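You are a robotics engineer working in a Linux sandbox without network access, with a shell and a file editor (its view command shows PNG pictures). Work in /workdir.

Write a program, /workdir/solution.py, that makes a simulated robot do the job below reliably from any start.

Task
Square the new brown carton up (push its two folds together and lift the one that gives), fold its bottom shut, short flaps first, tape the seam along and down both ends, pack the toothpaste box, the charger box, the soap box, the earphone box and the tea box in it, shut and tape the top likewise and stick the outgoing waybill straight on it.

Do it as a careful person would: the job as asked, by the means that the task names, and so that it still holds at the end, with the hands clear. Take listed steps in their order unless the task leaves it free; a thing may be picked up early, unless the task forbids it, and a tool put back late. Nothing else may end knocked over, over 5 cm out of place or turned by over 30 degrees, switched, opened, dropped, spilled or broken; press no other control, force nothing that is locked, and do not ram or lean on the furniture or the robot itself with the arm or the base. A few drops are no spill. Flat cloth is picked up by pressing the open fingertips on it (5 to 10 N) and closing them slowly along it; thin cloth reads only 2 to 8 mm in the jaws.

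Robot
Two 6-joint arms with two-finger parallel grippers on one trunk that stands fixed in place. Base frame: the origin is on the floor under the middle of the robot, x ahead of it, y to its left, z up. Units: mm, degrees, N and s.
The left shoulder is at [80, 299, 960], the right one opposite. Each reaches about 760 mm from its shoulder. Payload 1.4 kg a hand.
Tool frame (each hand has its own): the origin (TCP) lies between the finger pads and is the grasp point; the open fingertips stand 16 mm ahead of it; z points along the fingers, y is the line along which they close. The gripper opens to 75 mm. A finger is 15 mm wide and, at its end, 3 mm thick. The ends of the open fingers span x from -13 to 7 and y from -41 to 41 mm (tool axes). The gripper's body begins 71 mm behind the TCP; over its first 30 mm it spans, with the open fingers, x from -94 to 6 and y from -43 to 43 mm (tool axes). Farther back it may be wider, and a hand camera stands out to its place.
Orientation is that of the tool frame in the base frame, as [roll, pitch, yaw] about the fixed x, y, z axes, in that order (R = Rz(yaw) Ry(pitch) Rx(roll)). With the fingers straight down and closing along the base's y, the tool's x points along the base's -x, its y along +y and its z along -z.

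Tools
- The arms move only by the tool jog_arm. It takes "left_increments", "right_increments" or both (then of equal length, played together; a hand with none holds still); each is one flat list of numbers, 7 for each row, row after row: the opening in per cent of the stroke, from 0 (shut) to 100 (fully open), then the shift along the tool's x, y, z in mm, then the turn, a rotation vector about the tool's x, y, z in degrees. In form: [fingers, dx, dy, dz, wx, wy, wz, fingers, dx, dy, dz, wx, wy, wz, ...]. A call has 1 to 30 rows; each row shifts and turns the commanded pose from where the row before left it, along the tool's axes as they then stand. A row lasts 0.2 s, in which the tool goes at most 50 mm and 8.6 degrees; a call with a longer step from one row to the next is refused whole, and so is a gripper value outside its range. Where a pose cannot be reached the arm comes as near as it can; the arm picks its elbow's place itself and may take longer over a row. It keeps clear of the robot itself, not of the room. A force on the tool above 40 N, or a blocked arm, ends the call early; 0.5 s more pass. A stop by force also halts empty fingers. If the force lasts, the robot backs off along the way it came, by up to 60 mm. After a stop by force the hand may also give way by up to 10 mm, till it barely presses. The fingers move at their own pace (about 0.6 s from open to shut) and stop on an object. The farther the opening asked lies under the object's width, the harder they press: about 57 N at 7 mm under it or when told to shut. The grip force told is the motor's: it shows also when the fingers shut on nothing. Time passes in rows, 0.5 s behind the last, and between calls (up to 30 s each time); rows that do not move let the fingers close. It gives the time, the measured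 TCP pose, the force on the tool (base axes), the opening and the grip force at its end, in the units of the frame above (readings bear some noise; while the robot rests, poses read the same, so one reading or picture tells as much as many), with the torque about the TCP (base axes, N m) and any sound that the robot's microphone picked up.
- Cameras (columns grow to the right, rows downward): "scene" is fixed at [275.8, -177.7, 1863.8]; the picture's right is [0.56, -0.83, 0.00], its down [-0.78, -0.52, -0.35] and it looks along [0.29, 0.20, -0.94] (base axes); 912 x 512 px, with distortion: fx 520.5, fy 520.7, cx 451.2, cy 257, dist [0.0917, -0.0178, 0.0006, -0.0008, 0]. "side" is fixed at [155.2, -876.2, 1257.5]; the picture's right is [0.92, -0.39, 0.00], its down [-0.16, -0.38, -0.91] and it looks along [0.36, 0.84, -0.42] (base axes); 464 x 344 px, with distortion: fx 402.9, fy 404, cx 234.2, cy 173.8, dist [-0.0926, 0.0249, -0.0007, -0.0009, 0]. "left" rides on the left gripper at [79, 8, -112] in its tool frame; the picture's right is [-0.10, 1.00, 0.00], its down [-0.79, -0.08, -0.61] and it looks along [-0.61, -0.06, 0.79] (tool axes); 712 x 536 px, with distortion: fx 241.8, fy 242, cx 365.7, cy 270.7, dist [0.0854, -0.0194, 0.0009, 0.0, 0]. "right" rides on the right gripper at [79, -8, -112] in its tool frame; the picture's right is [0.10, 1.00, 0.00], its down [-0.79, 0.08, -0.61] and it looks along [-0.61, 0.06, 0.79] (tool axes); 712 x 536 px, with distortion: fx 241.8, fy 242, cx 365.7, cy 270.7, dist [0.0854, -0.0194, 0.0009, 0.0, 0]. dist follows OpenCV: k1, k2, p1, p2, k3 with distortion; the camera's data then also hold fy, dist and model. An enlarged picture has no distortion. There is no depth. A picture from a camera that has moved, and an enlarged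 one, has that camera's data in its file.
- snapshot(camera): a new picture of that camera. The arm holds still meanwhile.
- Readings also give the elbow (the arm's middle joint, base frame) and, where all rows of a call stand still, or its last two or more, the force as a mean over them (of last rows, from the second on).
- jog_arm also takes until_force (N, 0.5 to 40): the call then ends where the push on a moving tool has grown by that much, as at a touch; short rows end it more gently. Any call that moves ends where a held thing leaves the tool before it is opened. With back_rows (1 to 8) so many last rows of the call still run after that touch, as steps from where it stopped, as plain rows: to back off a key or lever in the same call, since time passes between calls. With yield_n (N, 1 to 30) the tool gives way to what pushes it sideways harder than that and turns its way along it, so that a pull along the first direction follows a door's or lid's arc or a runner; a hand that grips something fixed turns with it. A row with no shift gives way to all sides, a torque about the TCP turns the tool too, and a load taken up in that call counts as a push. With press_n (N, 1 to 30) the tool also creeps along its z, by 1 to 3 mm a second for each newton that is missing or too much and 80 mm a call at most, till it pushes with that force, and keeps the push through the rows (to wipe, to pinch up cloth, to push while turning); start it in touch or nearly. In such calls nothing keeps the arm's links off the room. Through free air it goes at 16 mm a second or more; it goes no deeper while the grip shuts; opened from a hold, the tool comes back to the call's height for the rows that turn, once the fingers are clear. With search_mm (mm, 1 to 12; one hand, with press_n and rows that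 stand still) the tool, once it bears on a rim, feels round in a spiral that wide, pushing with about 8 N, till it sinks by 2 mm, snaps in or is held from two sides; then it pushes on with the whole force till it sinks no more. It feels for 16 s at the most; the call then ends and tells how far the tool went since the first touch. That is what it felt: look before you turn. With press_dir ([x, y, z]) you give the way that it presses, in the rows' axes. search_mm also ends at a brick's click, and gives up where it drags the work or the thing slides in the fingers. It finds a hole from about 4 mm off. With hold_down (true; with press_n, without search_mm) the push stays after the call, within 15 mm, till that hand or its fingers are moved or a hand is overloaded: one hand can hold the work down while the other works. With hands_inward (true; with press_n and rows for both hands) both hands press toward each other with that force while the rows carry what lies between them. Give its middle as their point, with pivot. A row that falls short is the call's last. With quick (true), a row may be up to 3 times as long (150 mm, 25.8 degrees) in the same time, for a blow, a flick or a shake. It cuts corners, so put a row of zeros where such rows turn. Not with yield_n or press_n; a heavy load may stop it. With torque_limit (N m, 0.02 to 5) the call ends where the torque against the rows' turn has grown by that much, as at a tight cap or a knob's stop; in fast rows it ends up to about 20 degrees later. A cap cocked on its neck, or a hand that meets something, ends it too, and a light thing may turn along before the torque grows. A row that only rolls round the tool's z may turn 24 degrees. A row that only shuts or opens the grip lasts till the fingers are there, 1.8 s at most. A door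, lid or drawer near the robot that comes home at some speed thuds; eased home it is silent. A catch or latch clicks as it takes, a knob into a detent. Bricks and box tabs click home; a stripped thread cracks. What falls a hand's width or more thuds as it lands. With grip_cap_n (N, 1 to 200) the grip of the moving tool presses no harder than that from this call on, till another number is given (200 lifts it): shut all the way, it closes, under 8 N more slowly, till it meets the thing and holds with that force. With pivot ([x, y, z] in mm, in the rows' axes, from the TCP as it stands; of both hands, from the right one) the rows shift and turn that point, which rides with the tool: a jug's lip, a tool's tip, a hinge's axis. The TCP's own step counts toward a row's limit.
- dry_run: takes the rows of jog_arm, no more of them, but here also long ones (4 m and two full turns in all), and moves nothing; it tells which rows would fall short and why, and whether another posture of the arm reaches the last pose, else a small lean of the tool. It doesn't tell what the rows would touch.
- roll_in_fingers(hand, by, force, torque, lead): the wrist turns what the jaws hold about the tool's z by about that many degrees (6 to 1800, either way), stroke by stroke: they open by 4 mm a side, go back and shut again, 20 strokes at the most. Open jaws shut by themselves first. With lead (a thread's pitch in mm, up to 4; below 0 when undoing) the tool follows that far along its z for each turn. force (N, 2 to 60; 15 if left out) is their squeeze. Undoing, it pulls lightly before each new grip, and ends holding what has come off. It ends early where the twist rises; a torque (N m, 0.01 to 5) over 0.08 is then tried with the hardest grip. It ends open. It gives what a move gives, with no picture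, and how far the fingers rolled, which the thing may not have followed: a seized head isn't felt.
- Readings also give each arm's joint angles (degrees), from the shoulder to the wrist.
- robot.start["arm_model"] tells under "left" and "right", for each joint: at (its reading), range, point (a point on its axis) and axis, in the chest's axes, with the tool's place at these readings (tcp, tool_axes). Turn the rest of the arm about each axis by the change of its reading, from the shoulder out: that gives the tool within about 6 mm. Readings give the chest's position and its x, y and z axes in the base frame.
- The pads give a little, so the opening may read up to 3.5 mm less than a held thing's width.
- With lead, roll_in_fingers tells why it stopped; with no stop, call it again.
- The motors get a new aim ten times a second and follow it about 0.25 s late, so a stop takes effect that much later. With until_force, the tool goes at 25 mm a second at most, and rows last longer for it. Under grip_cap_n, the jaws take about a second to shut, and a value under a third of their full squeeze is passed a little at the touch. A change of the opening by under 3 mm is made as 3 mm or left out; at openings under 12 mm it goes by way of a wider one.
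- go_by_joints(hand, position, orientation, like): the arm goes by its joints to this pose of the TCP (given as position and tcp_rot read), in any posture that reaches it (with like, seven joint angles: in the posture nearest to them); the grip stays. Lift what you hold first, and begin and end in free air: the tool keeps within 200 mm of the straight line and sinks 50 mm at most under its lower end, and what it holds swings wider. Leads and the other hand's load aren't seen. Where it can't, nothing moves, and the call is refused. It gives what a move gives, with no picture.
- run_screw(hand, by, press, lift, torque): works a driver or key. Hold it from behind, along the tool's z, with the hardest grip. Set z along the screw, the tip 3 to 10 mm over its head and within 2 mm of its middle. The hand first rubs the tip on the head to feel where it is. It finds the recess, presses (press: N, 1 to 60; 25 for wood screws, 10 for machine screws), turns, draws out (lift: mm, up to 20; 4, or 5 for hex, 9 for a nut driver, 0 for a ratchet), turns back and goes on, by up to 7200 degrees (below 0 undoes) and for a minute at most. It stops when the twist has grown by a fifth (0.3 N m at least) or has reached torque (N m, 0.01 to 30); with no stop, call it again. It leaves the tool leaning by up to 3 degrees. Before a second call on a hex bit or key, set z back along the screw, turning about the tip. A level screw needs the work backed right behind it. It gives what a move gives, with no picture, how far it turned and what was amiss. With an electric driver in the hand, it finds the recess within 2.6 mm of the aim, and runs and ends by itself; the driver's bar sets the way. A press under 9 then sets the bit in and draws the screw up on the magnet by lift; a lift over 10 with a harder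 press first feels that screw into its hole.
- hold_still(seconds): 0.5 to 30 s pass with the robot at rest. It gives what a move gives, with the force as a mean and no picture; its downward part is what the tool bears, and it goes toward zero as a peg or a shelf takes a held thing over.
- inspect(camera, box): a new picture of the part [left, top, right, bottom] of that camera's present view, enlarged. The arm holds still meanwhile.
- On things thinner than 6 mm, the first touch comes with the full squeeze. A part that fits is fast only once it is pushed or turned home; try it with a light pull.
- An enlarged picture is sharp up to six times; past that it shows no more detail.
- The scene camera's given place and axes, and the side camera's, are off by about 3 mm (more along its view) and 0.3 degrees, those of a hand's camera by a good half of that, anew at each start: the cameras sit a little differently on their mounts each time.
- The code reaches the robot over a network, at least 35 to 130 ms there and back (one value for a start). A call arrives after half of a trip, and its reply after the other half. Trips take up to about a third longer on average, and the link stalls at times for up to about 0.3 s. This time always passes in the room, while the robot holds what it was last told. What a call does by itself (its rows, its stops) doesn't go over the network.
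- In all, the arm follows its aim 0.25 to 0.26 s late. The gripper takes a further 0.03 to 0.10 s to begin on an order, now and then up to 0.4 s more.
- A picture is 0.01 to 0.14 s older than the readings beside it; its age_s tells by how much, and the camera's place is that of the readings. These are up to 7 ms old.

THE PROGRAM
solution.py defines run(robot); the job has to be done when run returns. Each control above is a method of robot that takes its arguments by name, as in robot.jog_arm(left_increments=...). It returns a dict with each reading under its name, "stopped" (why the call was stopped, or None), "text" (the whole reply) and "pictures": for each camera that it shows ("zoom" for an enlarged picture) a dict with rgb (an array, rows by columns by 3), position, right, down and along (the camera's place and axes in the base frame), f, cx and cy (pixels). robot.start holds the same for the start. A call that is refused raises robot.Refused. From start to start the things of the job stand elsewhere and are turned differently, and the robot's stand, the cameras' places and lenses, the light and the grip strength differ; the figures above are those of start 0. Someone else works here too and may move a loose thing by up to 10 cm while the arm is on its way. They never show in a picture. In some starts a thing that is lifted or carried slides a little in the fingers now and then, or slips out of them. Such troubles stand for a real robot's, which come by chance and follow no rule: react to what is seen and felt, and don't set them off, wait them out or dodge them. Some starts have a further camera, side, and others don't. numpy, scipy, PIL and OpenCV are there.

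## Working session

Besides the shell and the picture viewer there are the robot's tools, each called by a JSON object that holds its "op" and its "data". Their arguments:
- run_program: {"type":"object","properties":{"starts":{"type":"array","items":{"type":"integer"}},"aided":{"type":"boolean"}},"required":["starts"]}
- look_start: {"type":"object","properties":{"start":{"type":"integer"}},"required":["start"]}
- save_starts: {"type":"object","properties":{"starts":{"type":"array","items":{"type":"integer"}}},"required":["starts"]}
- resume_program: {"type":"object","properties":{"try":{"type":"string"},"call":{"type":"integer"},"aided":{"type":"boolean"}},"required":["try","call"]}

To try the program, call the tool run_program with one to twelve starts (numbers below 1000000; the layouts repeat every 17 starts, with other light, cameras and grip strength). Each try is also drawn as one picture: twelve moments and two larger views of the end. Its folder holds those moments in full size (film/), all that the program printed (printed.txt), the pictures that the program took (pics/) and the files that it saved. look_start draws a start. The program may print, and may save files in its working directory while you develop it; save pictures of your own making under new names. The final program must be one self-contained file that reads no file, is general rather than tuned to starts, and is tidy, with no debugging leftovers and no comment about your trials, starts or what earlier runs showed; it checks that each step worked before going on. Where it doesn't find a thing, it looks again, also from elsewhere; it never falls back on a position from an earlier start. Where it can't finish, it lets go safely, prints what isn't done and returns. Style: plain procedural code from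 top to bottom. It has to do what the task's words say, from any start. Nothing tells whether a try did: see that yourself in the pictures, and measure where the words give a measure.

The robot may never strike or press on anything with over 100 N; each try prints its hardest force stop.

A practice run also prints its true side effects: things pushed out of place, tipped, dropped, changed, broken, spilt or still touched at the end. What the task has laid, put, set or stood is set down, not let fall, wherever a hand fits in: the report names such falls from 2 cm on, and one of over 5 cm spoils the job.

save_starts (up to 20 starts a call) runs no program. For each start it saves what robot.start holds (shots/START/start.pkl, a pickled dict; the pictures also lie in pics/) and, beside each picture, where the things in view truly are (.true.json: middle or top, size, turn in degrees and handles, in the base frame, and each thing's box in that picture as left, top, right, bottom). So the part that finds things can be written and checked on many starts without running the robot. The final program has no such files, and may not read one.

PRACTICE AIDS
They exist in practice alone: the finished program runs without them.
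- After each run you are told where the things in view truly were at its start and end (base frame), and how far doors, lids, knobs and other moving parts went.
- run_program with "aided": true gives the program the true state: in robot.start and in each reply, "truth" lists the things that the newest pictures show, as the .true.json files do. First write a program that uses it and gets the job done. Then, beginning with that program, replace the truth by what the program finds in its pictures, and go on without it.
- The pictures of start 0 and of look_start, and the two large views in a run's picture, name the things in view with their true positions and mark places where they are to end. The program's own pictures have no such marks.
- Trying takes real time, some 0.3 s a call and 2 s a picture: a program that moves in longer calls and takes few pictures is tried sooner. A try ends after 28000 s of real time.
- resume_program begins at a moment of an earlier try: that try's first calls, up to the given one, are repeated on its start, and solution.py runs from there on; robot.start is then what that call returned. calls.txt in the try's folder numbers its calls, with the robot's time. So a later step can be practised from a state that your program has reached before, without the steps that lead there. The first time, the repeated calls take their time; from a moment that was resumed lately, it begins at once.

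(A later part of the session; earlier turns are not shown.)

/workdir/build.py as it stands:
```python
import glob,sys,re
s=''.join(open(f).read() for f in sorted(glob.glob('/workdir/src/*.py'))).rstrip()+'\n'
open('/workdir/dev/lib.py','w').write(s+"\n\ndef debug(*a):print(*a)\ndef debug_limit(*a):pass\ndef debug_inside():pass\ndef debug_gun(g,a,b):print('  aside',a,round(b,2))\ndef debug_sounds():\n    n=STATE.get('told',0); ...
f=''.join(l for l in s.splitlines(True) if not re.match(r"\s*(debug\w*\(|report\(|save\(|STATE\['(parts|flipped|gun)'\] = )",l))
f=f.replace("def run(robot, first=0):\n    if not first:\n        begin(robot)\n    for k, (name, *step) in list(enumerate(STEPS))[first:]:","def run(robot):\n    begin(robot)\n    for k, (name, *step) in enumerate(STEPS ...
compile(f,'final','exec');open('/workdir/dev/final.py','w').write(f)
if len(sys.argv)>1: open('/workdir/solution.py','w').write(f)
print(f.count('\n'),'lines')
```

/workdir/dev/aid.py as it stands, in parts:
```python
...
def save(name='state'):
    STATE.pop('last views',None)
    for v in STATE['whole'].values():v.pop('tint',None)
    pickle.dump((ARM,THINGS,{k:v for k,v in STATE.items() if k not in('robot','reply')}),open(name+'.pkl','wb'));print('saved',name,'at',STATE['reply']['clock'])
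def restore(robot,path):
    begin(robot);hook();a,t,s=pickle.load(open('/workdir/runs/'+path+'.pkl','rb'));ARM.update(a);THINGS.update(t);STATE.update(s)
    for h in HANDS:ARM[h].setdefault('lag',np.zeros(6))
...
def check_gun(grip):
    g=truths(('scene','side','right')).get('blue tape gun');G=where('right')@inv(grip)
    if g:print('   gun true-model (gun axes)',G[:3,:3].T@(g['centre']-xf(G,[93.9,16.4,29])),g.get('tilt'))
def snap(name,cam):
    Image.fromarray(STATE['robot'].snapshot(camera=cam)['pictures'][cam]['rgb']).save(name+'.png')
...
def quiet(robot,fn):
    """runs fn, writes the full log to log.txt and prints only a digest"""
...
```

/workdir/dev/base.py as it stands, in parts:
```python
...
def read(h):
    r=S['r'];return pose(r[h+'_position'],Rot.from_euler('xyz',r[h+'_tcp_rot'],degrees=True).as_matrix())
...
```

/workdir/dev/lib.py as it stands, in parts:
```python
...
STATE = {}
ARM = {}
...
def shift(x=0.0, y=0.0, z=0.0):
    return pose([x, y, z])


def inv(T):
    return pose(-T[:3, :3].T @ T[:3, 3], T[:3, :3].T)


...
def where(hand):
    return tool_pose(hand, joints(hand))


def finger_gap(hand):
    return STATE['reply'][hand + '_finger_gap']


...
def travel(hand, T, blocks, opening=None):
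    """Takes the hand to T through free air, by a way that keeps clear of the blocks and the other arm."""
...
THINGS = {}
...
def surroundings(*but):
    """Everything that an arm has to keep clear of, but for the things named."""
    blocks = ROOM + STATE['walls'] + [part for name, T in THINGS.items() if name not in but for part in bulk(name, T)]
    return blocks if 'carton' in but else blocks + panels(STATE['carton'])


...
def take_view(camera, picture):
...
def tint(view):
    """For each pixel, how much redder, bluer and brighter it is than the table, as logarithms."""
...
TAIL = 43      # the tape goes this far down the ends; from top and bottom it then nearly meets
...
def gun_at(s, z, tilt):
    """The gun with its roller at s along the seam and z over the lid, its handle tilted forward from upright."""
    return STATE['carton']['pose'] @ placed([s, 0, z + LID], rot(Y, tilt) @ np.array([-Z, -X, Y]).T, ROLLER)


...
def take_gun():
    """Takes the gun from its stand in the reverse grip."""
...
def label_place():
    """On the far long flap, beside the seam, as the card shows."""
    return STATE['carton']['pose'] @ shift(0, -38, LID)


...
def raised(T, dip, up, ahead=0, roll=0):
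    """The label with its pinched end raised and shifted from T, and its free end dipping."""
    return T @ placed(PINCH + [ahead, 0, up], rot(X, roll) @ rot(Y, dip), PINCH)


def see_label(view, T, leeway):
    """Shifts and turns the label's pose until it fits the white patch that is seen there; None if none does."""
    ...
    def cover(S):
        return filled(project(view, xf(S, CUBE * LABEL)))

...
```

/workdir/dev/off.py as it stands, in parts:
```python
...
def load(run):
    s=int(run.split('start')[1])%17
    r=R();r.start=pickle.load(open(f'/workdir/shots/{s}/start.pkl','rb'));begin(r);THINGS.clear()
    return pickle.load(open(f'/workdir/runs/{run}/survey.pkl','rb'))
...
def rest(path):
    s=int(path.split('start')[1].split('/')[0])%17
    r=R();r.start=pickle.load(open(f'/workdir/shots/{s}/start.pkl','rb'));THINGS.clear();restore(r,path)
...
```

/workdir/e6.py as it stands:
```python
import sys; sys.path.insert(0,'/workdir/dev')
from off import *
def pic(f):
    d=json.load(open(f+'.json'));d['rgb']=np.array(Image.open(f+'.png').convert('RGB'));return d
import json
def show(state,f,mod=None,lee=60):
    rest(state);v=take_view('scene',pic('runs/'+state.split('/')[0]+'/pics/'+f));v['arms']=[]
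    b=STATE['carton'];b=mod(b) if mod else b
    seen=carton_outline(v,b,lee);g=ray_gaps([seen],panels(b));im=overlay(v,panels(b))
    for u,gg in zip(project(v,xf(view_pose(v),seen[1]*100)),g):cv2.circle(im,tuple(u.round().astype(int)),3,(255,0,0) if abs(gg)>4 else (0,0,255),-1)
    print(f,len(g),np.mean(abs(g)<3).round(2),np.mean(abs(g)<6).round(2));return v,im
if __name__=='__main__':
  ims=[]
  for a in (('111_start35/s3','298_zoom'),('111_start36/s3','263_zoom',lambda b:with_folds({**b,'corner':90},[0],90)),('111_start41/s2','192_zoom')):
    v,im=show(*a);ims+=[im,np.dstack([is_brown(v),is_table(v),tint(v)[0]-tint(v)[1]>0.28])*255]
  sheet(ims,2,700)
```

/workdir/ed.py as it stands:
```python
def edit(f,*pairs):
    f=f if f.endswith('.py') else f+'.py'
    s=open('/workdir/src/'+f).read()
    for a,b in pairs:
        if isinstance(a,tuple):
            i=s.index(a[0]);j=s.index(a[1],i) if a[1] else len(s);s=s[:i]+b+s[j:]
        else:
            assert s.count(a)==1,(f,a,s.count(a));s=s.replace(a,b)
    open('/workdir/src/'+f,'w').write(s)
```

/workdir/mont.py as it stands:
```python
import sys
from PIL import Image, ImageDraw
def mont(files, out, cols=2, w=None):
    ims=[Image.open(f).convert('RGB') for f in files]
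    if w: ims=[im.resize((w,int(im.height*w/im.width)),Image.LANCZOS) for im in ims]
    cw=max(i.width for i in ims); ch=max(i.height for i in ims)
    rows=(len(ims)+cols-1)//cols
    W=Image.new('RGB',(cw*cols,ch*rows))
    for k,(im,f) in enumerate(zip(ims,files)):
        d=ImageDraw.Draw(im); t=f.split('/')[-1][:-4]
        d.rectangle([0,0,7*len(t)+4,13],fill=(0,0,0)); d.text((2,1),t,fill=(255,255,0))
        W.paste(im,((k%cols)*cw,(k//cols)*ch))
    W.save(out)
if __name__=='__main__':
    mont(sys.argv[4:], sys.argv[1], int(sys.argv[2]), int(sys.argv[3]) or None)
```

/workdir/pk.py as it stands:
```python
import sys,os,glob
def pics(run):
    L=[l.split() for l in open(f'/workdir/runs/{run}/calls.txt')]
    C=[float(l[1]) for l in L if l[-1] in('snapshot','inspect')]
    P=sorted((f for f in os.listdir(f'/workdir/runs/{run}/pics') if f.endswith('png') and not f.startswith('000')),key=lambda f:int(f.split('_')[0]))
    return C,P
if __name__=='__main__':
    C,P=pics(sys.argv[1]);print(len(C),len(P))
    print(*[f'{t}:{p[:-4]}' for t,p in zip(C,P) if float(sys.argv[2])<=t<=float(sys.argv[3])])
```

View /workdir/view/m.png

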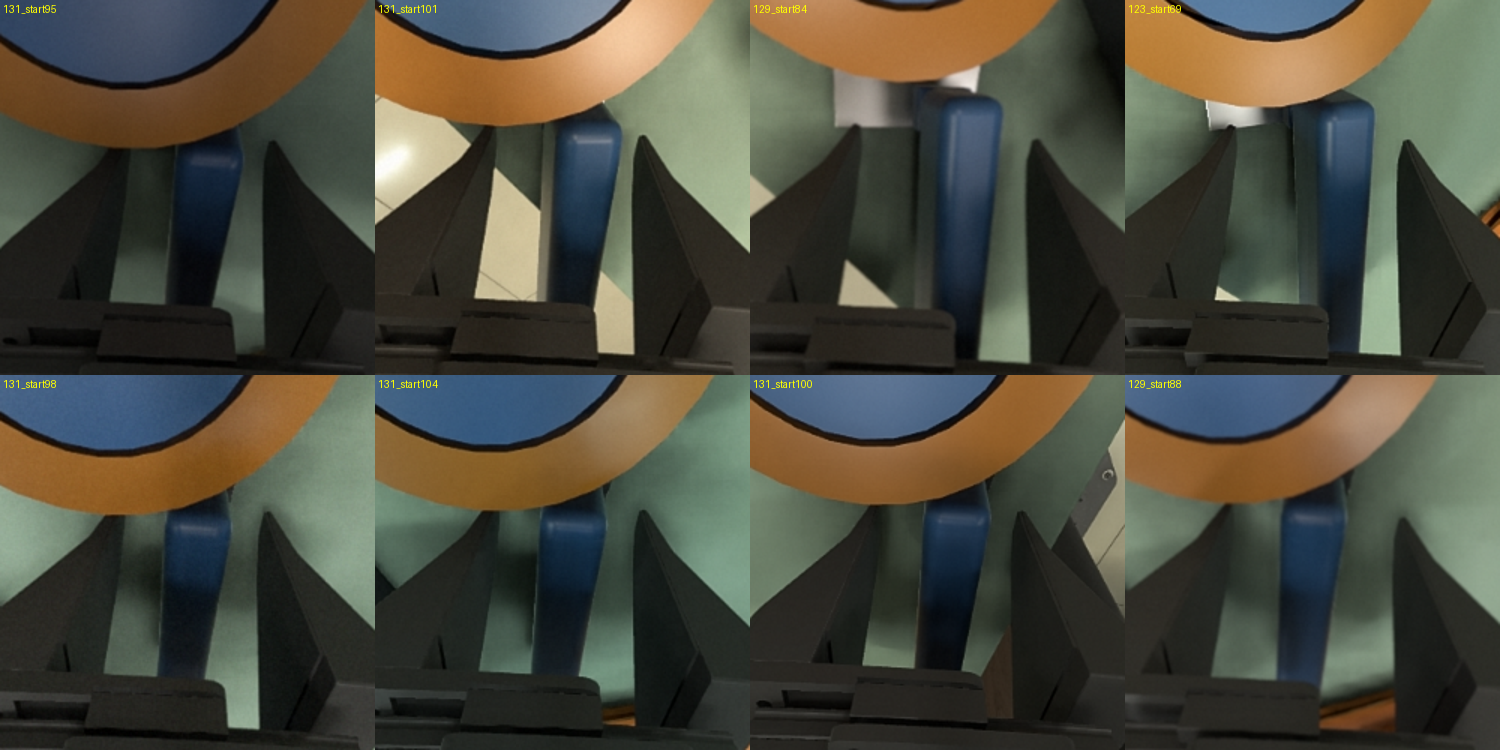

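```bash
cd /workdir && cat > solution.py <<'EOF'
import sys,os; sys.path.insert(0,'/workdir/dev')
from aid import *
def run(robot):
    S=open('/workdir/which').read().strip()
    restore(robot,f'131_start{S}/s8')
    def go():
        grip=take_gun();check_gun(grip)
        s0=lib.send
        def sd(tracks,openings=None,**o):
            for k in range(0,9):
                s0({'right':tracks['right'][k:k+1]},openings,**o);ARM['right']['lag']*=0;lib.print(where('right')[:3,3].round(),(where('right')@inv(grip))[:3,2].round(2),STATE['reply']['right_grip_force'],finger_gap('right'),end='');check_gun(grip)
                if k in(0,2,5):snap(f'r{k}','right');snap(f's{k}','scene')
        lib.send=sd
        travel('right', gun_at(-165, -TAIL, 0) @ grip, surroundings())
    quiet(robot,go)
EOF
```

```text
(no output)
```

{"op": "resume_program", "data": {"try": "131_start95", "call": 438, "aided": true}}

```text
start 95: the program ran to its end; ended at 583 s after 63 calls; force stops 0; side effects: send gun is still touched; picture: runs/133_start95/film.png
truly, at the start (base frame, mm): new brown carton middle [478.0, 118.0, 752.0], turned -89.0 degrees; toothpaste box middle [331.0, 329.0, 767.0], turned -89.0 degrees; new brown carton inside top [433.0, 118.0, 828.0], turned -89.0 degrees; charger box middle [673.0, 205.0, 767.0], turned 64.0 degrees; soap box middle [715.0, 365.0, 765.0], turned 126.0 degrees; earphone box middle [451.0, 366.0, 764.0], turned -98.0 degrees; tea box middle [541.0, 412.0, 770.0], turned -83.0 degrees; outgoing waybill middle [457.0, -440.0, 825.0], turned -91.0 degrees; new brown carton back bottom flap middle [391.0, -33.0, 761.0], turned to 0.0 degrees (shut 90.0, open 0.0); new brown carton right bottom flap middle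 [395.0, -68.0, 754.0], turned to -0.0 degrees (shut 90.0, open 0.0); new brown carton left bottom flap middle [392.0, 152.0, 758.0], turned to 0.0 degrees (shut 90.0, open 0.0); new brown carton front bottom flap middle [389.0, 117.0, 752.0], turned to 0.0 degrees (shut 90.0, open 0.0); new brown carton back wall middle [480.0, -31.0, 761.0], turned to 178.0 degrees (shut 90.0, open 0.0); new brown carton right wall middle [480.0, -67.0, 754.0], turned to 2.0 degrees (shut 90.0, open 0.0); door lever middle [139.0, 572.0, 1021.0], turned to -0.0 degrees (shut 0.0, open 40.0); new brown carton left wall middle [477.0, 154.0, 758.0], turned to 2.0 degrees (shut 90.0, open 0.0)
truly, at the end (base frame, mm): new brown carton middle [354.0, -117.0, 876.0], turned -35.0 degrees; toothpaste box middle [358.0, 397.0, 767.0], turned 91.0 degrees; new brown carton inside top [398.0, -54.0, 921.0], turned -35.0 degrees; charger box middle [673.0, 205.0, 767.0], turned 64.0 degrees; soap box middle [715.0, 365.0, 765.0], turned 126.0 degrees; earphone box middle [451.0, 366.0, 764.0], turned -98.0 degrees; tea box middle [541.0, 412.0, 770.0], turned -83.0 degrees; outgoing waybill middle [457.0, -440.0, 825.0], turned -91.0 degrees; blue tape gun middle [640.0, -279.0, 872.0], turned -90.0 degrees; new brown carton right wall middle [492.0, -120.0, 876.0], turned to 87.9 degrees (shut 90.0, open 0.0); new brown carton right top flap middle [492.0, -120.0, 792.0], turned to -0.0 degrees (shut 90.0, open 0.0); new brown carton right bottom flap middle [461.0, -97.0, 922.0], turned to 91.4 degrees (shut 90.0, open 0.0); label feeder middle [493.0, -441.0, 787.0], turned -91.0 degrees; door lever middle [139.0, 572.0, 1021.0], turned to -0.0 degrees (shut 0.0, open 40.0); new brown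 carton back wall middle [447.0, 5.0, 876.0], turned to 92.1 degrees (shut 90.0, open 0.0); new brown carton back bottom flap middle [429.0, -20.0, 950.0], turned to 53.3 degrees (shut 90.0, open 0.0)
truly, parts that move: new brown carton back bottom flap turns from 90 (shut) to 0 (open) degrees: 0 at the start, 0 to 53.3 on the way, 53.3 at the end; new brown carton right bottom flap turns from 90 (shut) to 0 (open) degrees: -0 at the start, -0 to 91.4 on the way, 91.4 at the end; new brown carton left bottom flap turns from 90 (shut) to 0 (open) degrees: 0 at the start, 0 to 90.4 on the way, 90.4 at the end; new brown carton front bottom flap turns from 90 (shut) to 0 (open) degrees: 0 at the start, 0 to 53.2 on the way, 53.2 at the end; new brown carton back wall turns from 90 (shut) to 0 (open) degrees: 178 at the start, 92.1 to 178 on the way, 92.1 at the end; new brown carton right wall turns from 90 (shut) to 0 (open) degrees: 2 at the start, 2 to 87.9 on the way, 87.9 at the end; door lever turns from 0 (shut) to 40 (open) degrees: -0 at the start, -0 to -0 on the way, -0 at the end; new brown carton left wall turns from 90 (shut) to 0 (open) degrees: 2 at the start, 2 to 87.9 on the way, 87.9 at the end
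 | cuts 0 retries 0 |    gun true-model (gun axes) [-16.8   2.9  -6.8] 31
```

```bash
cd /workdir && cut -c1-200 runs/133_start95/log.txt
```

```text
  near gun 0.63 [-0.  2.] 0
hold the gun 27 0
  near gun 0.54 [0. 3.] 0
  alike 0.92 751.0
  alike 0.93 603.0
  gap 21.7 [-1.1  0.4 -3.3]
   gun true-model (gun axes) [-13.7  12.5   0.6] 1
[ 575. -288.  835.] [-0.1 -0.   1. ] 58.5 21.7   gun true-model (gun axes) [-14.3  12.8   0.1] 5
[ 581. -284.  840.] [-0.1 -0.1  1. ] 58.5 21.7   gun true-model (gun axes) [-15.6  11.3  -0.4] 8
[ 587. -279.  844.] [-0.2 -0.1  1. ] 59.2 21.7   gun true-model (gun axes) [-16.1  11.   -1.6] 11
[ 592. -274.  848.] [-0.2 -0.1  1. ] 59.1 21.7   gun true-model (gun axes) [-18.4   9.2  -2.2] 14
[ 599. -268.  854.] [-0.2 -0.2  0.9] 59.5 21.7   gun true-model (gun axes) [-17.3   8.3  -4. ] 18
[ 605. -262.  859.] [-0.3 -0.2  0.9] 59.1 21.7   gun true-model (gun axes) [-17.9   6.7  -4.4] 21
[ 610. -256.  864.] [-0.3 -0.2  0.9] 58.4 21.7   gun true-model (gun axes) [-18.1   5.5  -3.9] 25
[ 617. -251.  873.] [-0.4 -0.3  0.9] 58.9 21.7   gun true-model (gun axes) [-17.4   4.2  -6. ] 28
[ 622. -244.  879.] [-0.4 -0.3  0.8] 58.6 21.7   gun true-model (gun axes) [-16.8   2.9  -6.8] 31
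```

```bash
cd /workdir && grep -n "STEP 21" -A24 runs/131_start101/log.txt | cut -c1-150; grep -n "saved s21" runs/131_start101/log.txt; awk '/lay_label/ {t=$1} END {print t}' runs/131_start101/trace.txt;  grep "withdraw<lay_label" runs/131_start101/trace.txt | head -2 | cut -c1-60; grep -n "STEP 21" -A16 runs/131_start100/log.txt | cut -c1-150
```

```text
518:STEP 21 lay the waybill on
519-  near feeder 0.61 [-6. -2.] 0
520-pinch the label 78 (0, 1, 40, 0)
521-  label [-4.1  1.3  1.4 -0.9] 0.92 0.91
522-  outline 160 1.0
523-  label [ 3.7  7.2  2.2 -2.8] 1.0 0.95
524-  label [ 1.1  2.7  1.7 -0.1] 1.0 0.95
525-press on the label 39 90
526-  found [451.  33.] 50.8 91.5 [90. 90. 90. 90. 90. 90. 90. 90.] 0.97
527-rest th 91.7 [449  38 802] az 51 xz -1 Z [  0   1 100] fl [92 90 90 90] [-3  1  1] [ 0 -1 -1] give 3 5
528-  label [0.7 2.3 0.  0.7] 0.52 0.62
529-  label [0.6 2.4 0.  0.3] 0.55 0.6
530-  label [0.6 2.4 0.  0.3] 0.5 0.61
531-again: the waybill is not seen on the carton
532-  found [451.  33.] 50.6 92.1 [90. 90. 90. 90. 90. 90. 90. 90.] 0.97
533-rest th 91.7 [449  38 802] az 51 xz -1 Z [  0   1 100] fl [92 90 90 90] [-3  1  1] [ 0 -1 -1] give 3 5
534-  label [0.5 2.4 0.  0.4] 0.52 0.6
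535-  near feeder 0.32 [1. 1.] 1
536-  near feeder 0.29 [ 0. -0.] 0
537-  near feeder 0.33 [-5.  1.] -1
538-  near feeder 0.37 [-5. -1.] 0
539-pinch the label 78 (0, -1, 40, 0)
540-  near feeder 0.27 [-9. 11.] 44
541-  near feeder 0.31 [-18.  12.] 55
542-  near feeder 0.33 [  7. -18.] 34
517:saved s21 at 1759.7
2002.7
449:STEP 21 lay the waybill on
450-  near feeder 0.65 [-5. -4.] -1
451-pinch the label 78 (0, 1, 40, 0)
452-  label [-3.7  2.6  5.   0. ] 0.88 0.91
453-cut short: 6 stopped in row 5 (right hand): the held thing left the tool; the commanded pose is now the measured one
454-again: stopped in row 5 (right hand): the held thing left the tool; the commanded pose is now the measured one
455-  found [404.  41.] 42.6 89.6 [90. 90. 90. 90. 90. 90. 90. 90.] 1.0
456-rest th 89.5 [410  43 802] az 43 xz -0 Z [  1   0 100] fl [90 90 90 90] [-3  2 -3] [0 0 0] give 4 5
457-  near feeder 0.51 [ 5. 12.] 8
458-pinch the label 77 (0, 1, 35, 0)
459-  label [-2.6  2.4  3.7  0.9] 0.9 0.89
460-  outline 160 1.0
461-  label [-0.1  7.5  0.6  0. ] 1.0 0.95
462-  label [-0.2  1.9  1.3  0.3] 1.0 0.94
463-press on the label 42 76
464-  found [404.  41.] 42.6 89.6 [90. 90. 90. 90. 90. 90. 90. 90.] 1.0
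465-rest th 89.5 [410  42 802] az 43 xz -0 Z [  0   1 100] fl [90 90 90 90] [ 5  0 -1] [ 4 -1 -1] give 10 7
```

```bash
cd /workdir && grep "withdraw" runs/131_start101/trace.txt | awk '$1>1760' | head -2 | cut -c1-60; python pk.py 131_start101 1820 1850
```

```text
1828.1 travel<park<withdraw l at [200 302 995] off [-3  2  1
1831.1 travel<park<withdraw r at [ 203 -301  993] off [ 0 -1
632 632
1831.2:1582_zoom 1831.4:1583_scene 1831.5:1584_side 1831.5:1585_zoom 1831.6:1586_zoom 1831.8:1587_zoom 1834.9:1592_zoom 1835.1:1593_scene 1835.2:1594_side 1835.2:1595_zoom 1839.3:1598_right 1842.7:1600_scene 1846.0:1603_right 1849.0:1606_left
```

```bash
cd /workdir && p=runs/131_start101/pics; python mont.py view/m.png 3 500 $p/1585_zoom.png $p/1583_scene.png $p/1598_right.png; sed -n 1,160p src/d_see.py
```

```text
# ---------------------------------------------------------------- pictures

CAMERA_AT = np.array([79.0, 0, -112])
TABLE_GREEN = np.array([-0.19, -0.17])
SIGHT = unit(np.array([-0.26, 0, 1]))


def take_view(camera, picture):
    place = pose(picture['position'], np.array([picture['right'], picture['down'], picture['along']]).T)
    lens = np.array([[picture['f'], 0, picture['cx']], [0, picture.get('fy', picture['f']), picture['cy']], [0, 0, 1]])
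    view = dict(camera=camera, rgb=picture['rgb'], lens=lens, dist=np.array(picture.get('dist', np.zeros(5)), float), place=place,
                arms=[as_obstacle(hand, joints(hand), finger_gap(hand), ARM[hand]['held']) for hand in HANDS if hand != camera])
    if camera in HANDS:
        view.update(q=joints(camera), gap=finger_gap(camera), place=inv(reading(camera)) @ place)
    return view


def look(camera, point=None, radius=200):
    """A new picture; enlarged about a point, if one is given."""
    robot, whole = STATE['robot'], STATE['whole'].get(camera)
    if camera in HANDS:
        wait(0.6)
    if point is not None and whole is not None:
        whole = {**whole, 'q': joints(camera)} if camera in HANDS else whole
        size = np.array(whole['rgb'].shape[1::-1])
        half = radius * whole['lens'][0, 0] / np.linalg.norm(view_pose(whole)[:3, 3] - point) * size / size[1]
        middle = np.clip(project(whole, point)[0], half, size - half)
        if (half < size / 2).all():
            box = np.r_[middle - half, middle + half].astype(int).tolist()
            return take_view(camera, note(robot.inspect(camera=camera, box=box))['pictures']['zoom'])
    STATE['whole'][camera] = take_view(camera, note(robot.snapshot(camera=camera))['pictures'][camera])
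    return STATE['whole'][camera]


def view_pose(view):
    if view['camera'] in HANDS:
        return tool_pose(view['camera'], view['q']) @ pose(ARM[view['camera']]['errors'][9:]) @ view['place']
    error = STATE['scene error']
    return pose(view['place'][:3, 3] + error[:3], from_vector(error[3:]) @ view['place'][:3, :3])


def project(view, points):
    """The pixels at which points are seen; far outside the picture for those that lie beside or behind the camera."""
    x, y, z = xf(inv(view_pose(view)), np.reshape(points, (-1, 3))).T
    ahead = z > 0.5 * np.hypot(x, y)
    x, y = x / np.where(ahead, z, 1e9), y / np.where(ahead, z, 1e9)
    r, (k1, k2, p1, p2, _) = x * x + y * y, view['dist']
    grow = 1 + k1 * r + k2 * r * r
    flat = np.c_[x * grow + 2 * p1 * x * y + p2 * (r + 2 * x * x), y * grow + 2 * p2 * x * y + p1 * (r + 2 * y * y), np.ones(len(x))]
    return np.where(ahead[:, None], flat @ view['lens'][:2].T, -1e4)


def sight_lines(view, pixels):
    """The directions, in the camera's axes, in which these pixels look."""
    if len(pixels) == 0:
        return np.zeros((0, 3))
    flat = cv2.undistortPoints(np.array(pixels, float).reshape(-1, 1, 2), view['lens'], view['dist'])[:, 0]
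    return unit(np.c_[flat, np.ones(len(flat))])


def on_plane(view, pixels, height):
    T = view_pose(view)
    rays = sight_lines(view, pixels) @ T[:3, :3].T
    return T[:3, 3] + rays * (height - T[2, 3]) / np.minimum(rays[:, 2:], -1e-3)


def sample(view, image, points, outside=0):
    """What an image that goes with this view shows at points in space, laid out in rows and columns."""
    pixels = project(view, points).reshape(points.shape[:2] + (2,)).astype('f4')
    return cv2.remap(image.astype('f4'), pixels, None, cv2.INTER_LINEAR, borderValue=(outside,) * 3)


def grid(frame, xs, ys):
    return xf(frame, np.stack(np.meshgrid(xs, ys, [0.0], indexing='ij'), -1)[:, :, 0])


def tint(view):
    """For each pixel, how much redder, bluer and brighter it is than the table, as logarithms."""
    if 'tint' not in view:
        red, green, blue = np.log(cv2.GaussianBlur(view['rgb'].astype('f4'), (0, 0), 0.8) + 4).transpose(2, 0, 1)
        colour = np.dstack([red - green, blue - green, green])
        if view['camera'] not in STATE['table colour']:
            seen = sample(view, colour, grid(shift(z=TABLE), np.arange(330, 620, 6), np.arange(-500, 500, 6))).reshape(-1, 3)
            seen = seen[(seen[:, 2] > 3.9) & (np.abs(seen[:, :2] - TABLE_GREEN).max(1) < 0.14)]
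            alike = (np.abs(seen[::8, None, :2] - seen[:, :2]).max(2) < 0.025)
            STATE['table colour'][view['camera']] = np.median(seen[alike[np.argmax(alike.sum(1))]], 0)
        view['tint'] = (colour - STATE['table colour'][view['camera']]).transpose(2, 0, 1)
    return view['tint']


def is_table(view, within=0.11):
    red, blue, light = tint(view)
    return (np.hypot(red, blue) < within) & (light > -1.1)


def is_brown(view):
    red, blue, light = tint(view)
    return (red > 0.18) & (blue < -0.08) & (np.abs(red - blue - 0.58) < 0.25) & (light > -1.6)


def disc(radius):
    return cv2.getStructuringElement(cv2.MORPH_ELLIPSE, (2 * radius + 1,) * 2)


def grow(mask, by):
    """Widens a mask by so many pixels, or narrows it."""
    return (cv2.dilate if by > 0 else cv2.erode)(mask.astype('u1'), disc(abs(by))) > 0


def patches(mask, least):
    """The connected parts of a mask that have at least so many pixels, the largest first."""
    _, labels, stats, _ = cv2.connectedComponentsWithStats(mask.astype('u1'), connectivity=4)
    return [labels == k for k in 1 + np.argsort(-stats[1:, 4]) if stats[k, 4] >= least]


def outline(view, inside, thing, most=160):
    """Sight lines along the border of `inside`, where it runs between the thing and the bare table."""
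    table = np.any(patches(grow(is_table(view), -1), inside.size / 100) + [np.zeros_like(inside)], 0)
    border = grow(inside, 1) & ~grow(inside, -1) & grow(table, 4) & grow(thing, 3)
    pixels = np.argwhere(border)[:, ::-1]
    return view, sight_lines(view, np.random.default_rng(0).permutation(pixels)[:most])


def ray_gaps(outlines, blocks):
    """By how much each sight line misses the blocks; below zero, how deep it runs through them."""
    places = [view_pose(view) for view, _ in outlines]
    origins = np.concatenate([np.tile(T[:3, 3], (len(lines), 1)) for T, (_, lines) in zip(places, outlines)])
    rays = np.concatenate([lines @ T[:3, :3].T for T, (_, lines) in zip(places, outlines)])
    middles, turns, halves = map(np.array, zip(*blocks))
    along, one, two = rays @ turns, [1, 2, 0], [2, 0, 1]
    reach = halves[:, None, one] * np.abs(along[..., two]) + halves[:, None, two] * np.abs(along[..., one])
    gaps = np.abs(np.cross((origins - middles[:, None]) @ turns, along)) - reach
    return (gaps / np.sqrt(np.maximum(1 - along ** 2, 1e-6))).max(2).min(0)


def fit(gaps, guess, leeway, scales=(12, 4, 1.5)):
    """The values near the guess that make the gaps small, outliers aside, and the gaps that remain."""
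    guess, leeway = np.array(guess, float), np.array(leeway, float)

    def errors(change, scale):
        miss = gaps(guess + change * leeway) / scale
        return np.r_[np.sign(miss) * np.sqrt(np.log1p(miss ** 2)) / 3, change]

    change = np.zeros(len(guess))
    for scale in scales:
        change = least_squares(errors, change, args=(scale,), ftol=1e-3, xtol=1e-3, max_nfev=15).x
    return guess + change * leeway, gaps(guess + change * leeway)


def viewpoints(hand, target, distances, blocks):
    """Hand poses, and their postures, that show the target from these distances."""
    turns = [lean(towards, tilt, towards - yaw) for towards in range(-180, 180, 30) for tilt in range(0, 61, 15)
             for yaw in range(-90, 91, 30) if tilt or not towards]
    poses = np.array([placed(target - distance * turn @ SIGHT, turn, CAMERA_AT) for turn in turns for distance in distances])
    poses = poses[(margin(posture(hand, poses)) > 10) & (poses[:, 0] @ np.r_[CAMERA_AT, 1] > min(target[0] - 90, 230))]
    if len(poses):
        poses = poses[clearance(hand, posture(hand, poses), blocks, 75, ARM[hand]['held'], other_arm(hand)) > 30]
    return poses, posture(hand, poses)
```

View /workdir/view/m.png

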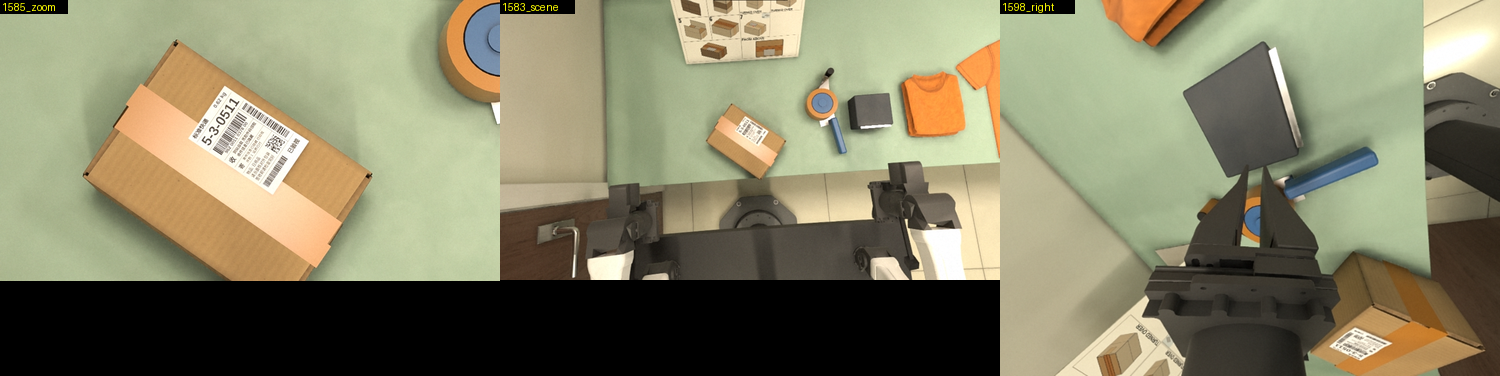

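```bash
cd /workdir && cat dev/off.py; ls e*.py t3*.py; cat > e5.py <<'EOF'
import sys; sys.path.insert(0,'/workdir/dev')
from off import *
import json
from PIL import Image
rest('131_start101/s21')
p='runs/131_start101/pics/1585_zoom'
J=json.load(open(p+'.json'));J['rgb']=np.array(Image.open(p+'.png').convert('RGB'))
print({k:v for k,v in J.items() if k!='rgb'},STATE['table colour'])
v=take_view('scene',J);red,blue,light=tint(v);H,W=red.shape
white = (np.hypot(red - 0.14, blue - 0.08) < 0.11) & (light > -0.3)
for n,(x,y) in dict(label=(.445,.35),label2=(.555,.62),tape=(.33,.45),tape2=(.6,.8),card=(.33,.7),table=(.1,.2)).items():
    x,y=int(x*W),int(y*H);print(n,v['rgb'][y,x],np.round([red[y,x],blue[y,x],light[y,x]],2).tolist())
o=v['rgb'].copy();o[white]=(255,0,255);Image.fromarray(o).save('view/m.png')
EOF
python e5.py
```

```text
import sys; sys.path.insert(0,'/workdir/dev')
from aid import *
class R:pass
def load(run):
    s=int(run.split('start')[1])%17
    r=R();r.start=pickle.load(open(f'/workdir/shots/{s}/start.pkl','rb'));begin(r);THINGS.clear()
    return pickle.load(open(f'/workdir/runs/{run}/survey.pkl','rb'))
def sheet(ims,cols,w,name='view/m.png'):
    ims=[cv2.resize(np.asarray(i).astype('u1'),(w,int(w*ims[0].shape[0]/ims[0].shape[1])),interpolation=cv2.INTER_AREA) for i in ims];ims+=[ims[0]*0]*(-len(ims)%cols)
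    Image.fromarray(np.vstack([np.hstack(ims[i:i+cols]) for i in range(0,len(ims),cols)])).save('/workdir/'+name)
def overlay(v,blocks=(),lines=None):
    im=np.ascontiguousarray(v['rgb']).copy()
    for C in corners(blocks) if len(blocks) else ():
        for a in range(8):
            for b in(1,2,4):
                if not a&b:
                    u=project(v,np.linspace(C[a],C[a+b],6))
                    if (np.abs(u)<3000).all():cv2.polylines(im,[(u*16).astype('i4')],False,(0,255,255),1,cv2.LINE_AA,4)
    if lines is not None:
        for u in project(v,xf(view_pose(v),lines*100)):cv2.circle(im,tuple(u.round().astype(int)),2,(255,0,0),-1)
    return im
def loadcal(run):
    spot,views,tr=load(run);p,e,a=pickle.load(open('/workdir/view/cal.pkl','rb'))[run];STATE['scene error']=e
    for h in HANDS:ARM[h]['errors']=a[h]
    return p,views,tr
def rest(path):
    s=int(path.split('start')[1].split('/')[0])%17
    r=R();r.start=pickle.load(open(f'/workdir/shots/{s}/start.pkl','rb'));THINGS.clear();restore(r,path)
def thing_blocks(): return [b for n,T in THINGS.items() for b in bulk(n,T)]
def ortho(v,z=TABLE+30,xs=np.arange(800,100,-3),ys=np.arange(650,-650,-3)):
    P=grid(shift(z=z),xs,ys);im=sample(v,v['rgb'],P);w=unhidden(v,P);im[w==0]*=[1,.3,.3];return im
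e1.py
e10.py
e11.py
e12.py
e13.py
e14.py
e15.py
e2.py
e3.py
e4.py
e5.py
e6.py
e7.py
e8.py
e9.py
ed.py
t3.py
t30.py
t31.py
t32.py
t33.py
t34.py
t35.py
t36.py
t37.py
{'position': [317.8, 42.0, 1864.9], 'right': [-0.0671, -0.9977, 0.0], 'down': [-0.9882, 0.0665, -0.1379], 'along': [0.1376, -0.0093, -0.9904], 'f': 2010.7, 'cx': 424.4, 'cy': 317.9, 'age_s': 0.134} {'scene': array([-0.1, -0.2,  5.2], dtype=float32), 'left': array([-0.1, -0.2,  5.2], dtype=float32), 'right': array([-0.1, -0.2,  5. ], dtype=float32)}
label [245 241 227] [0.07999999821186066, 0.17000000178813934, 0.1599999964237213]
label2 [216 211 203] [0.07999999821186066, 0.1899999976158142, 0.15000000596046448]
tape [254 195 143] [0.33000001311302185, -0.07000000029802322, 0.05999999865889549]
tape2 [255 210 160] [0.25999999046325684, -0.05000000074505806, 0.11999999731779099]
card [197 150  92] [0.33000001311302185, -0.25, -0.20000000298023224]
table [173 187 147] [-0.009999999776482582, -0.009999999776482582, 0.019999999552965164]
```

View /workdir/view/m.png

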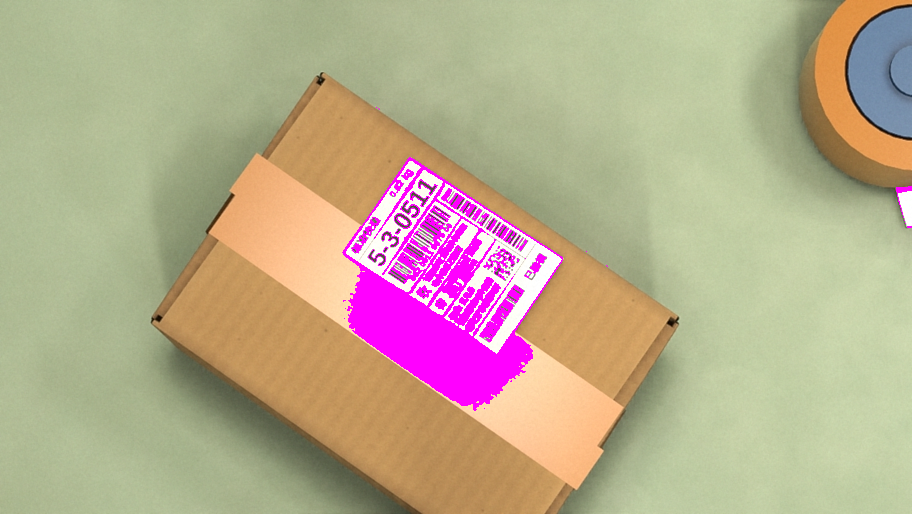

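```bash
cd /workdir && cat > e1.py <<'EOF'
from ed import edit
edit('l_label',("""    white = (np.hypot(red - 0.14, blue - 0.08) < 0.11) & (light > -0.3)
""","""    paper = cover(T) & (np.hypot(red - 0.13, blue - 0.12) < 0.17) & (light > -0.3)
    if paper.sum() < 400 * scale ** 2:
        return None
    paper &= blue + light >= np.percentile((blue + light)[paper], 50)
    white = (np.hypot(red - np.median(red[paper]), blue - np.median(blue[paper])) < 0.09) & (light > -0.3)
"""))
EOF
cp dev/lib.py dev/oldlib.py; python e1.py; python build.py; cat > e5.py <<'EOF'
import sys; sys.path.insert(0,'/workdir/dev')
from off import *
import json,glob,re,os,oldlib
from pk import pics
oldlib.STATE=STATE;oldlib.ARM=ARM
out=[];lib.debug=oldlib.debug=lambda *a:out.append(a)
for d in sorted(glob.glob('runs/129_*')+glob.glob('runs/131_*')+glob.glob('runs/123_*')):
    run=d[5:]
    if not os.path.exists(d+'/s21.pkl'):continue
    rest(run+'/s21');t0=float(re.findall(r'saved s21 at ([\d.]+)',open(d+'/log.txt').read())[-1])
    C,P=pics(run);o=[]
    for t,p in zip(C,P):
        if t<=t0 or 'zoom' not in p:continue
        J=json.load(open(f'{d}/pics/{p[:-3]}json'));J['rgb']=np.array(Image.open(f'{d}/pics/{p}').convert('RGB'))
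        hand=J['position'][2]<1200
        v=take_view('scene',J)
        if hand:
            v['tint']=tint({**v,'camera':'right'});cands={'F':(THINGS['feeder']@shift(-36,0,75),[15,15,10,5])}
        else:
            if not 1500<J['f']<2150:continue
            cands={'H':(raised(label_place(),43,75,18),[15,15,5,8]),'C':(label_place(),[15,15,1,8])}
        for n,(T,l) in cands.items():
            r=[]
            for m in (oldlib,lib):
                out.clear();S=m.see_label(v,T,l);r.append((S is not None,out[-1] if out else None,S))
            if r[0][0] or r[1][0] or (hand and r[0][1]):
                f=lambda x:'-' if x[1] is None else f"{int(x[1][2]*100)}/{int(x[1][3]*100)}{'' if x[0] else '!'}"
                dd=np.linalg.norm((r[0][2]-r[1][2])[:3,3]) if r[0][0] and r[1][0] else 0
                o.append(f'{n}:{f(r[0])}>{f(r[1])}'+(f'(d{dd:.0f})' if dd>1.5 else ''))
    print(run,*o,flush=True)
EOF
timeout 560 python e5.py
```

```text
2455 lines
123_start61 F:88/79>84/83(d37) F:86/78>88/85(d38) F:55/72!>88/84 F:88/79>86/84(d37) F:88/88>86/89 H:100/94>100/94 H:100/94>100/95 C:100/98>100/98 C:100/98>98/98
123_start69 F:92/86>94/86 H:100/97>100/98 C:75/88>74/87 H:100/97>100/97 C:70/88>74/88 H:62/88>66/88(d5) C:100/98>100/99 H:70/91>74/91 C:100/98>100/99
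123_start70 F:88/89>92/92 F:92/89>88/93 F:85/85>94/91 F:93/89>93/91(d5) F:87/80>89/93(d2) H:100/97>100/97 C:84/84>90/84 H:100/97>100/97 C:78/84>78/84 H:64/84>56/84! C:100/99>100/98 C:100/99>100/97
123_start74 F:92/91>85/91(d3) F:86/89>94/91(d2) F:87/89>94/91(d2)
123_start75 F:92/89>90/91
123_start76 F:96/93>96/93 F:94/93>94/93 F:94/93>94/93
123_start77 F:86/91>86/91 F:90/92>90/92 F:91/93>94/93 H:85/89>76/89 H:83/89>80/89 H:84/90>82/89 C:100/98>99/98 C:100/98>98/98
129_start82 F:80/84>76/84 H:100/97>100/97 C:76/83>83/82 H:100/98>100/97 C:78/83>84/83 H:61/82>59/82! C:100/98>100/97 H:62/83>53/82! C:100/98>100/96 H:62/82>55/82! C:99/97>100/97
129_start83 F:95/8!>92/82 F:96/8!>92/83 F:95/8!>68/69 F:96/8!>92/84 F:97/11!>92/86 F:97/10!>92/86 F:92/87>92/87 H:98/93>100/95 C:63/77>63/75 H:96/92>100/96 C:66/78>62/74(d2) H:98/94>100/96 C:64/77>62/75 C:100/98>100/98 C:100/98>100/98 C:100/98>100/98 C:100/98>100/99
129_start84
129_start85 F:94/8!>76/67 F:94/8!>76/65 F:96/8!>80/69 F:97/8!>80/68 F:94/90>92/90 H:100/95>100/95 C:60/77!>70/77 H:100/96>100/96 C:67/77>56/74! C:100/98>100/98 C:100/98>100/98 C:100/99>100/98
129_start86 F:96/10!>88/86 F:98/11!>89/88 F:94/11!>86/83 F:97/10!>94/84 F:98/11!>90/86 F:82/85>89/87 H:100/95>100/96 C:69/85>76/85 H:100/95>100/96 C:64/86>72/85 C:100/99>100/98 C:100/99>100/98 C:100/99>100/98
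129_start87 F:88/81>95/91(d4)
129_start88 F:88/78>94/91
129_start89 F:89/88>92/88
131_start100 F:90/90>90/90 F:94/89>91/89
131_start101 F:94/92>92/92 H:100/95>100/95 C:62/68>70/68 H:100/95>100/96 C:63/69>64/68 C:52/62!>100/98 C:55/60!>100/98 C:50/61!>100/99 C:52/60!>100/99 C:54/60!>100/98 C:52/63!>100/98
131_start102 F:92/90>92/91
131_start104 F:90/88>90/91 H:100/96>100/97 C:68/69>72/69 H:100/95>100/96(d2) C:66/70>78/70 C:100/98>100/98 C:100/98>100/98 C:100/99>100/98
131_start98 F:90/88>93/90 H:100/95>100/95 C:62/77>64/79(d3) H:100/93>99/94 C:71/82>70/81 C:100/98>100/98 C:100/98>100/98 C:100/99>100/98
131_start99 F:80/84>86/83(d3)
```

```bash
cd /workdir && sed -e "s#sorted(glob.glob('runs/129_\*')+glob.glob('runs/131_\*')+glob.glob('runs/123_\*'))#['runs/123_start61']#" -e "s#o.append(f'{n}.*#print(p,n,T[:3,3],[x[2][:3,3] if x[0] else None for x in r],[x[1] for x in r])#" e5.py > e6.py && python e6.py | cut -c1-330 | head -5; grep -n "STEP 21" -A10 runs/123_start61/log.txt | cut -c1-100
```

```text
1379_zoom.png F [ 451.7 -441.2  825. ] [array([ 399.8, -424.4,  856.2]), array([ 429.6, -440.6,  842. ])] [('  label', array([-51.9,  16.9,  31.2,   3.5]), np.float64(0.88), np.float64(0.79)), ('  label', array([-22.1,   0.6,  17. ,  -0.4]), np.float64(0.84), np.float64(0.83))]
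1401_zoom.png F [ 451.7 -441.2  825. ] [array([ 397.3, -424.1,  857.1]), array([ 428.5, -441. ,  842.3])] [('  label', array([-54.5,  17.1,  32.1,   3.3]), np.float64(0.86), np.float64(0.78)), ('  label', array([-23.2,   0.2,  17.3,   0.2]), np.float64(0.88), np.float64(0.85))]
1421_zoom.png F [ 451.7 -441.2  825. ] [None, array([ 428.2, -440.8,  842.7])] [('  label', array([-32.2,   7.1,  21.7,   1.6]), np.float64(0.55), np.float64(0.72)), ('  label', array([-23.5,   0.4,  17.7,   1. ]), np.float64(0.88), np.float64(0.84))]
1439_zoom.png F [ 451.7 -441.2  825. ] [array([ 398.1, -422.7,  856.9]), array([ 428.3, -438.4,  842.7])] [('  label', array([-53.6,  18.5,  31.9,   3.4]), np.float64(0.88), np.float64(0.79)), ('  label', array([-23.4,   2.9,  17.7,   1. ]), np.float64(0.86), np.float64(0.84))]
1466_zoom.png F [ 451.7 -441.2  825. ] [array([ 439.6, -449.6,  844.4]), array([ 439.4, -449. ,  844.5])] [('  label', array([-12.1,  -8.4,  19.4,   0.8]), np.float64(0.88), np.float64(0.88)), ('  label', array([-12.3,  -7.7,  19.5,  -0.1]), np.float64(0.86), np.float64(0.89))]
464:STEP 21 lay the waybill on
465-  near feeder 0.6 [ -5. -12.] 0
466-pinch the label 52 (0, 1, 20, 0)
467-  label [-19.   28.9  25.2   6.5] 0.54
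468-  label [-40.2  22.6  19.9   1.4] 0.89
469-  outline 160 1.0
470-  label [-36.4  14.3   0.6  -4. ] 0.0
471-  near feeder 0.61 [-1.  1.] 0
472-pinch the label 52 (0, 1, 20, 0)
473-  label [-20.2  25.1  25.9   5.8] 0.53
474-  label [-38.   22.4  19.    1.9] 0.91
```

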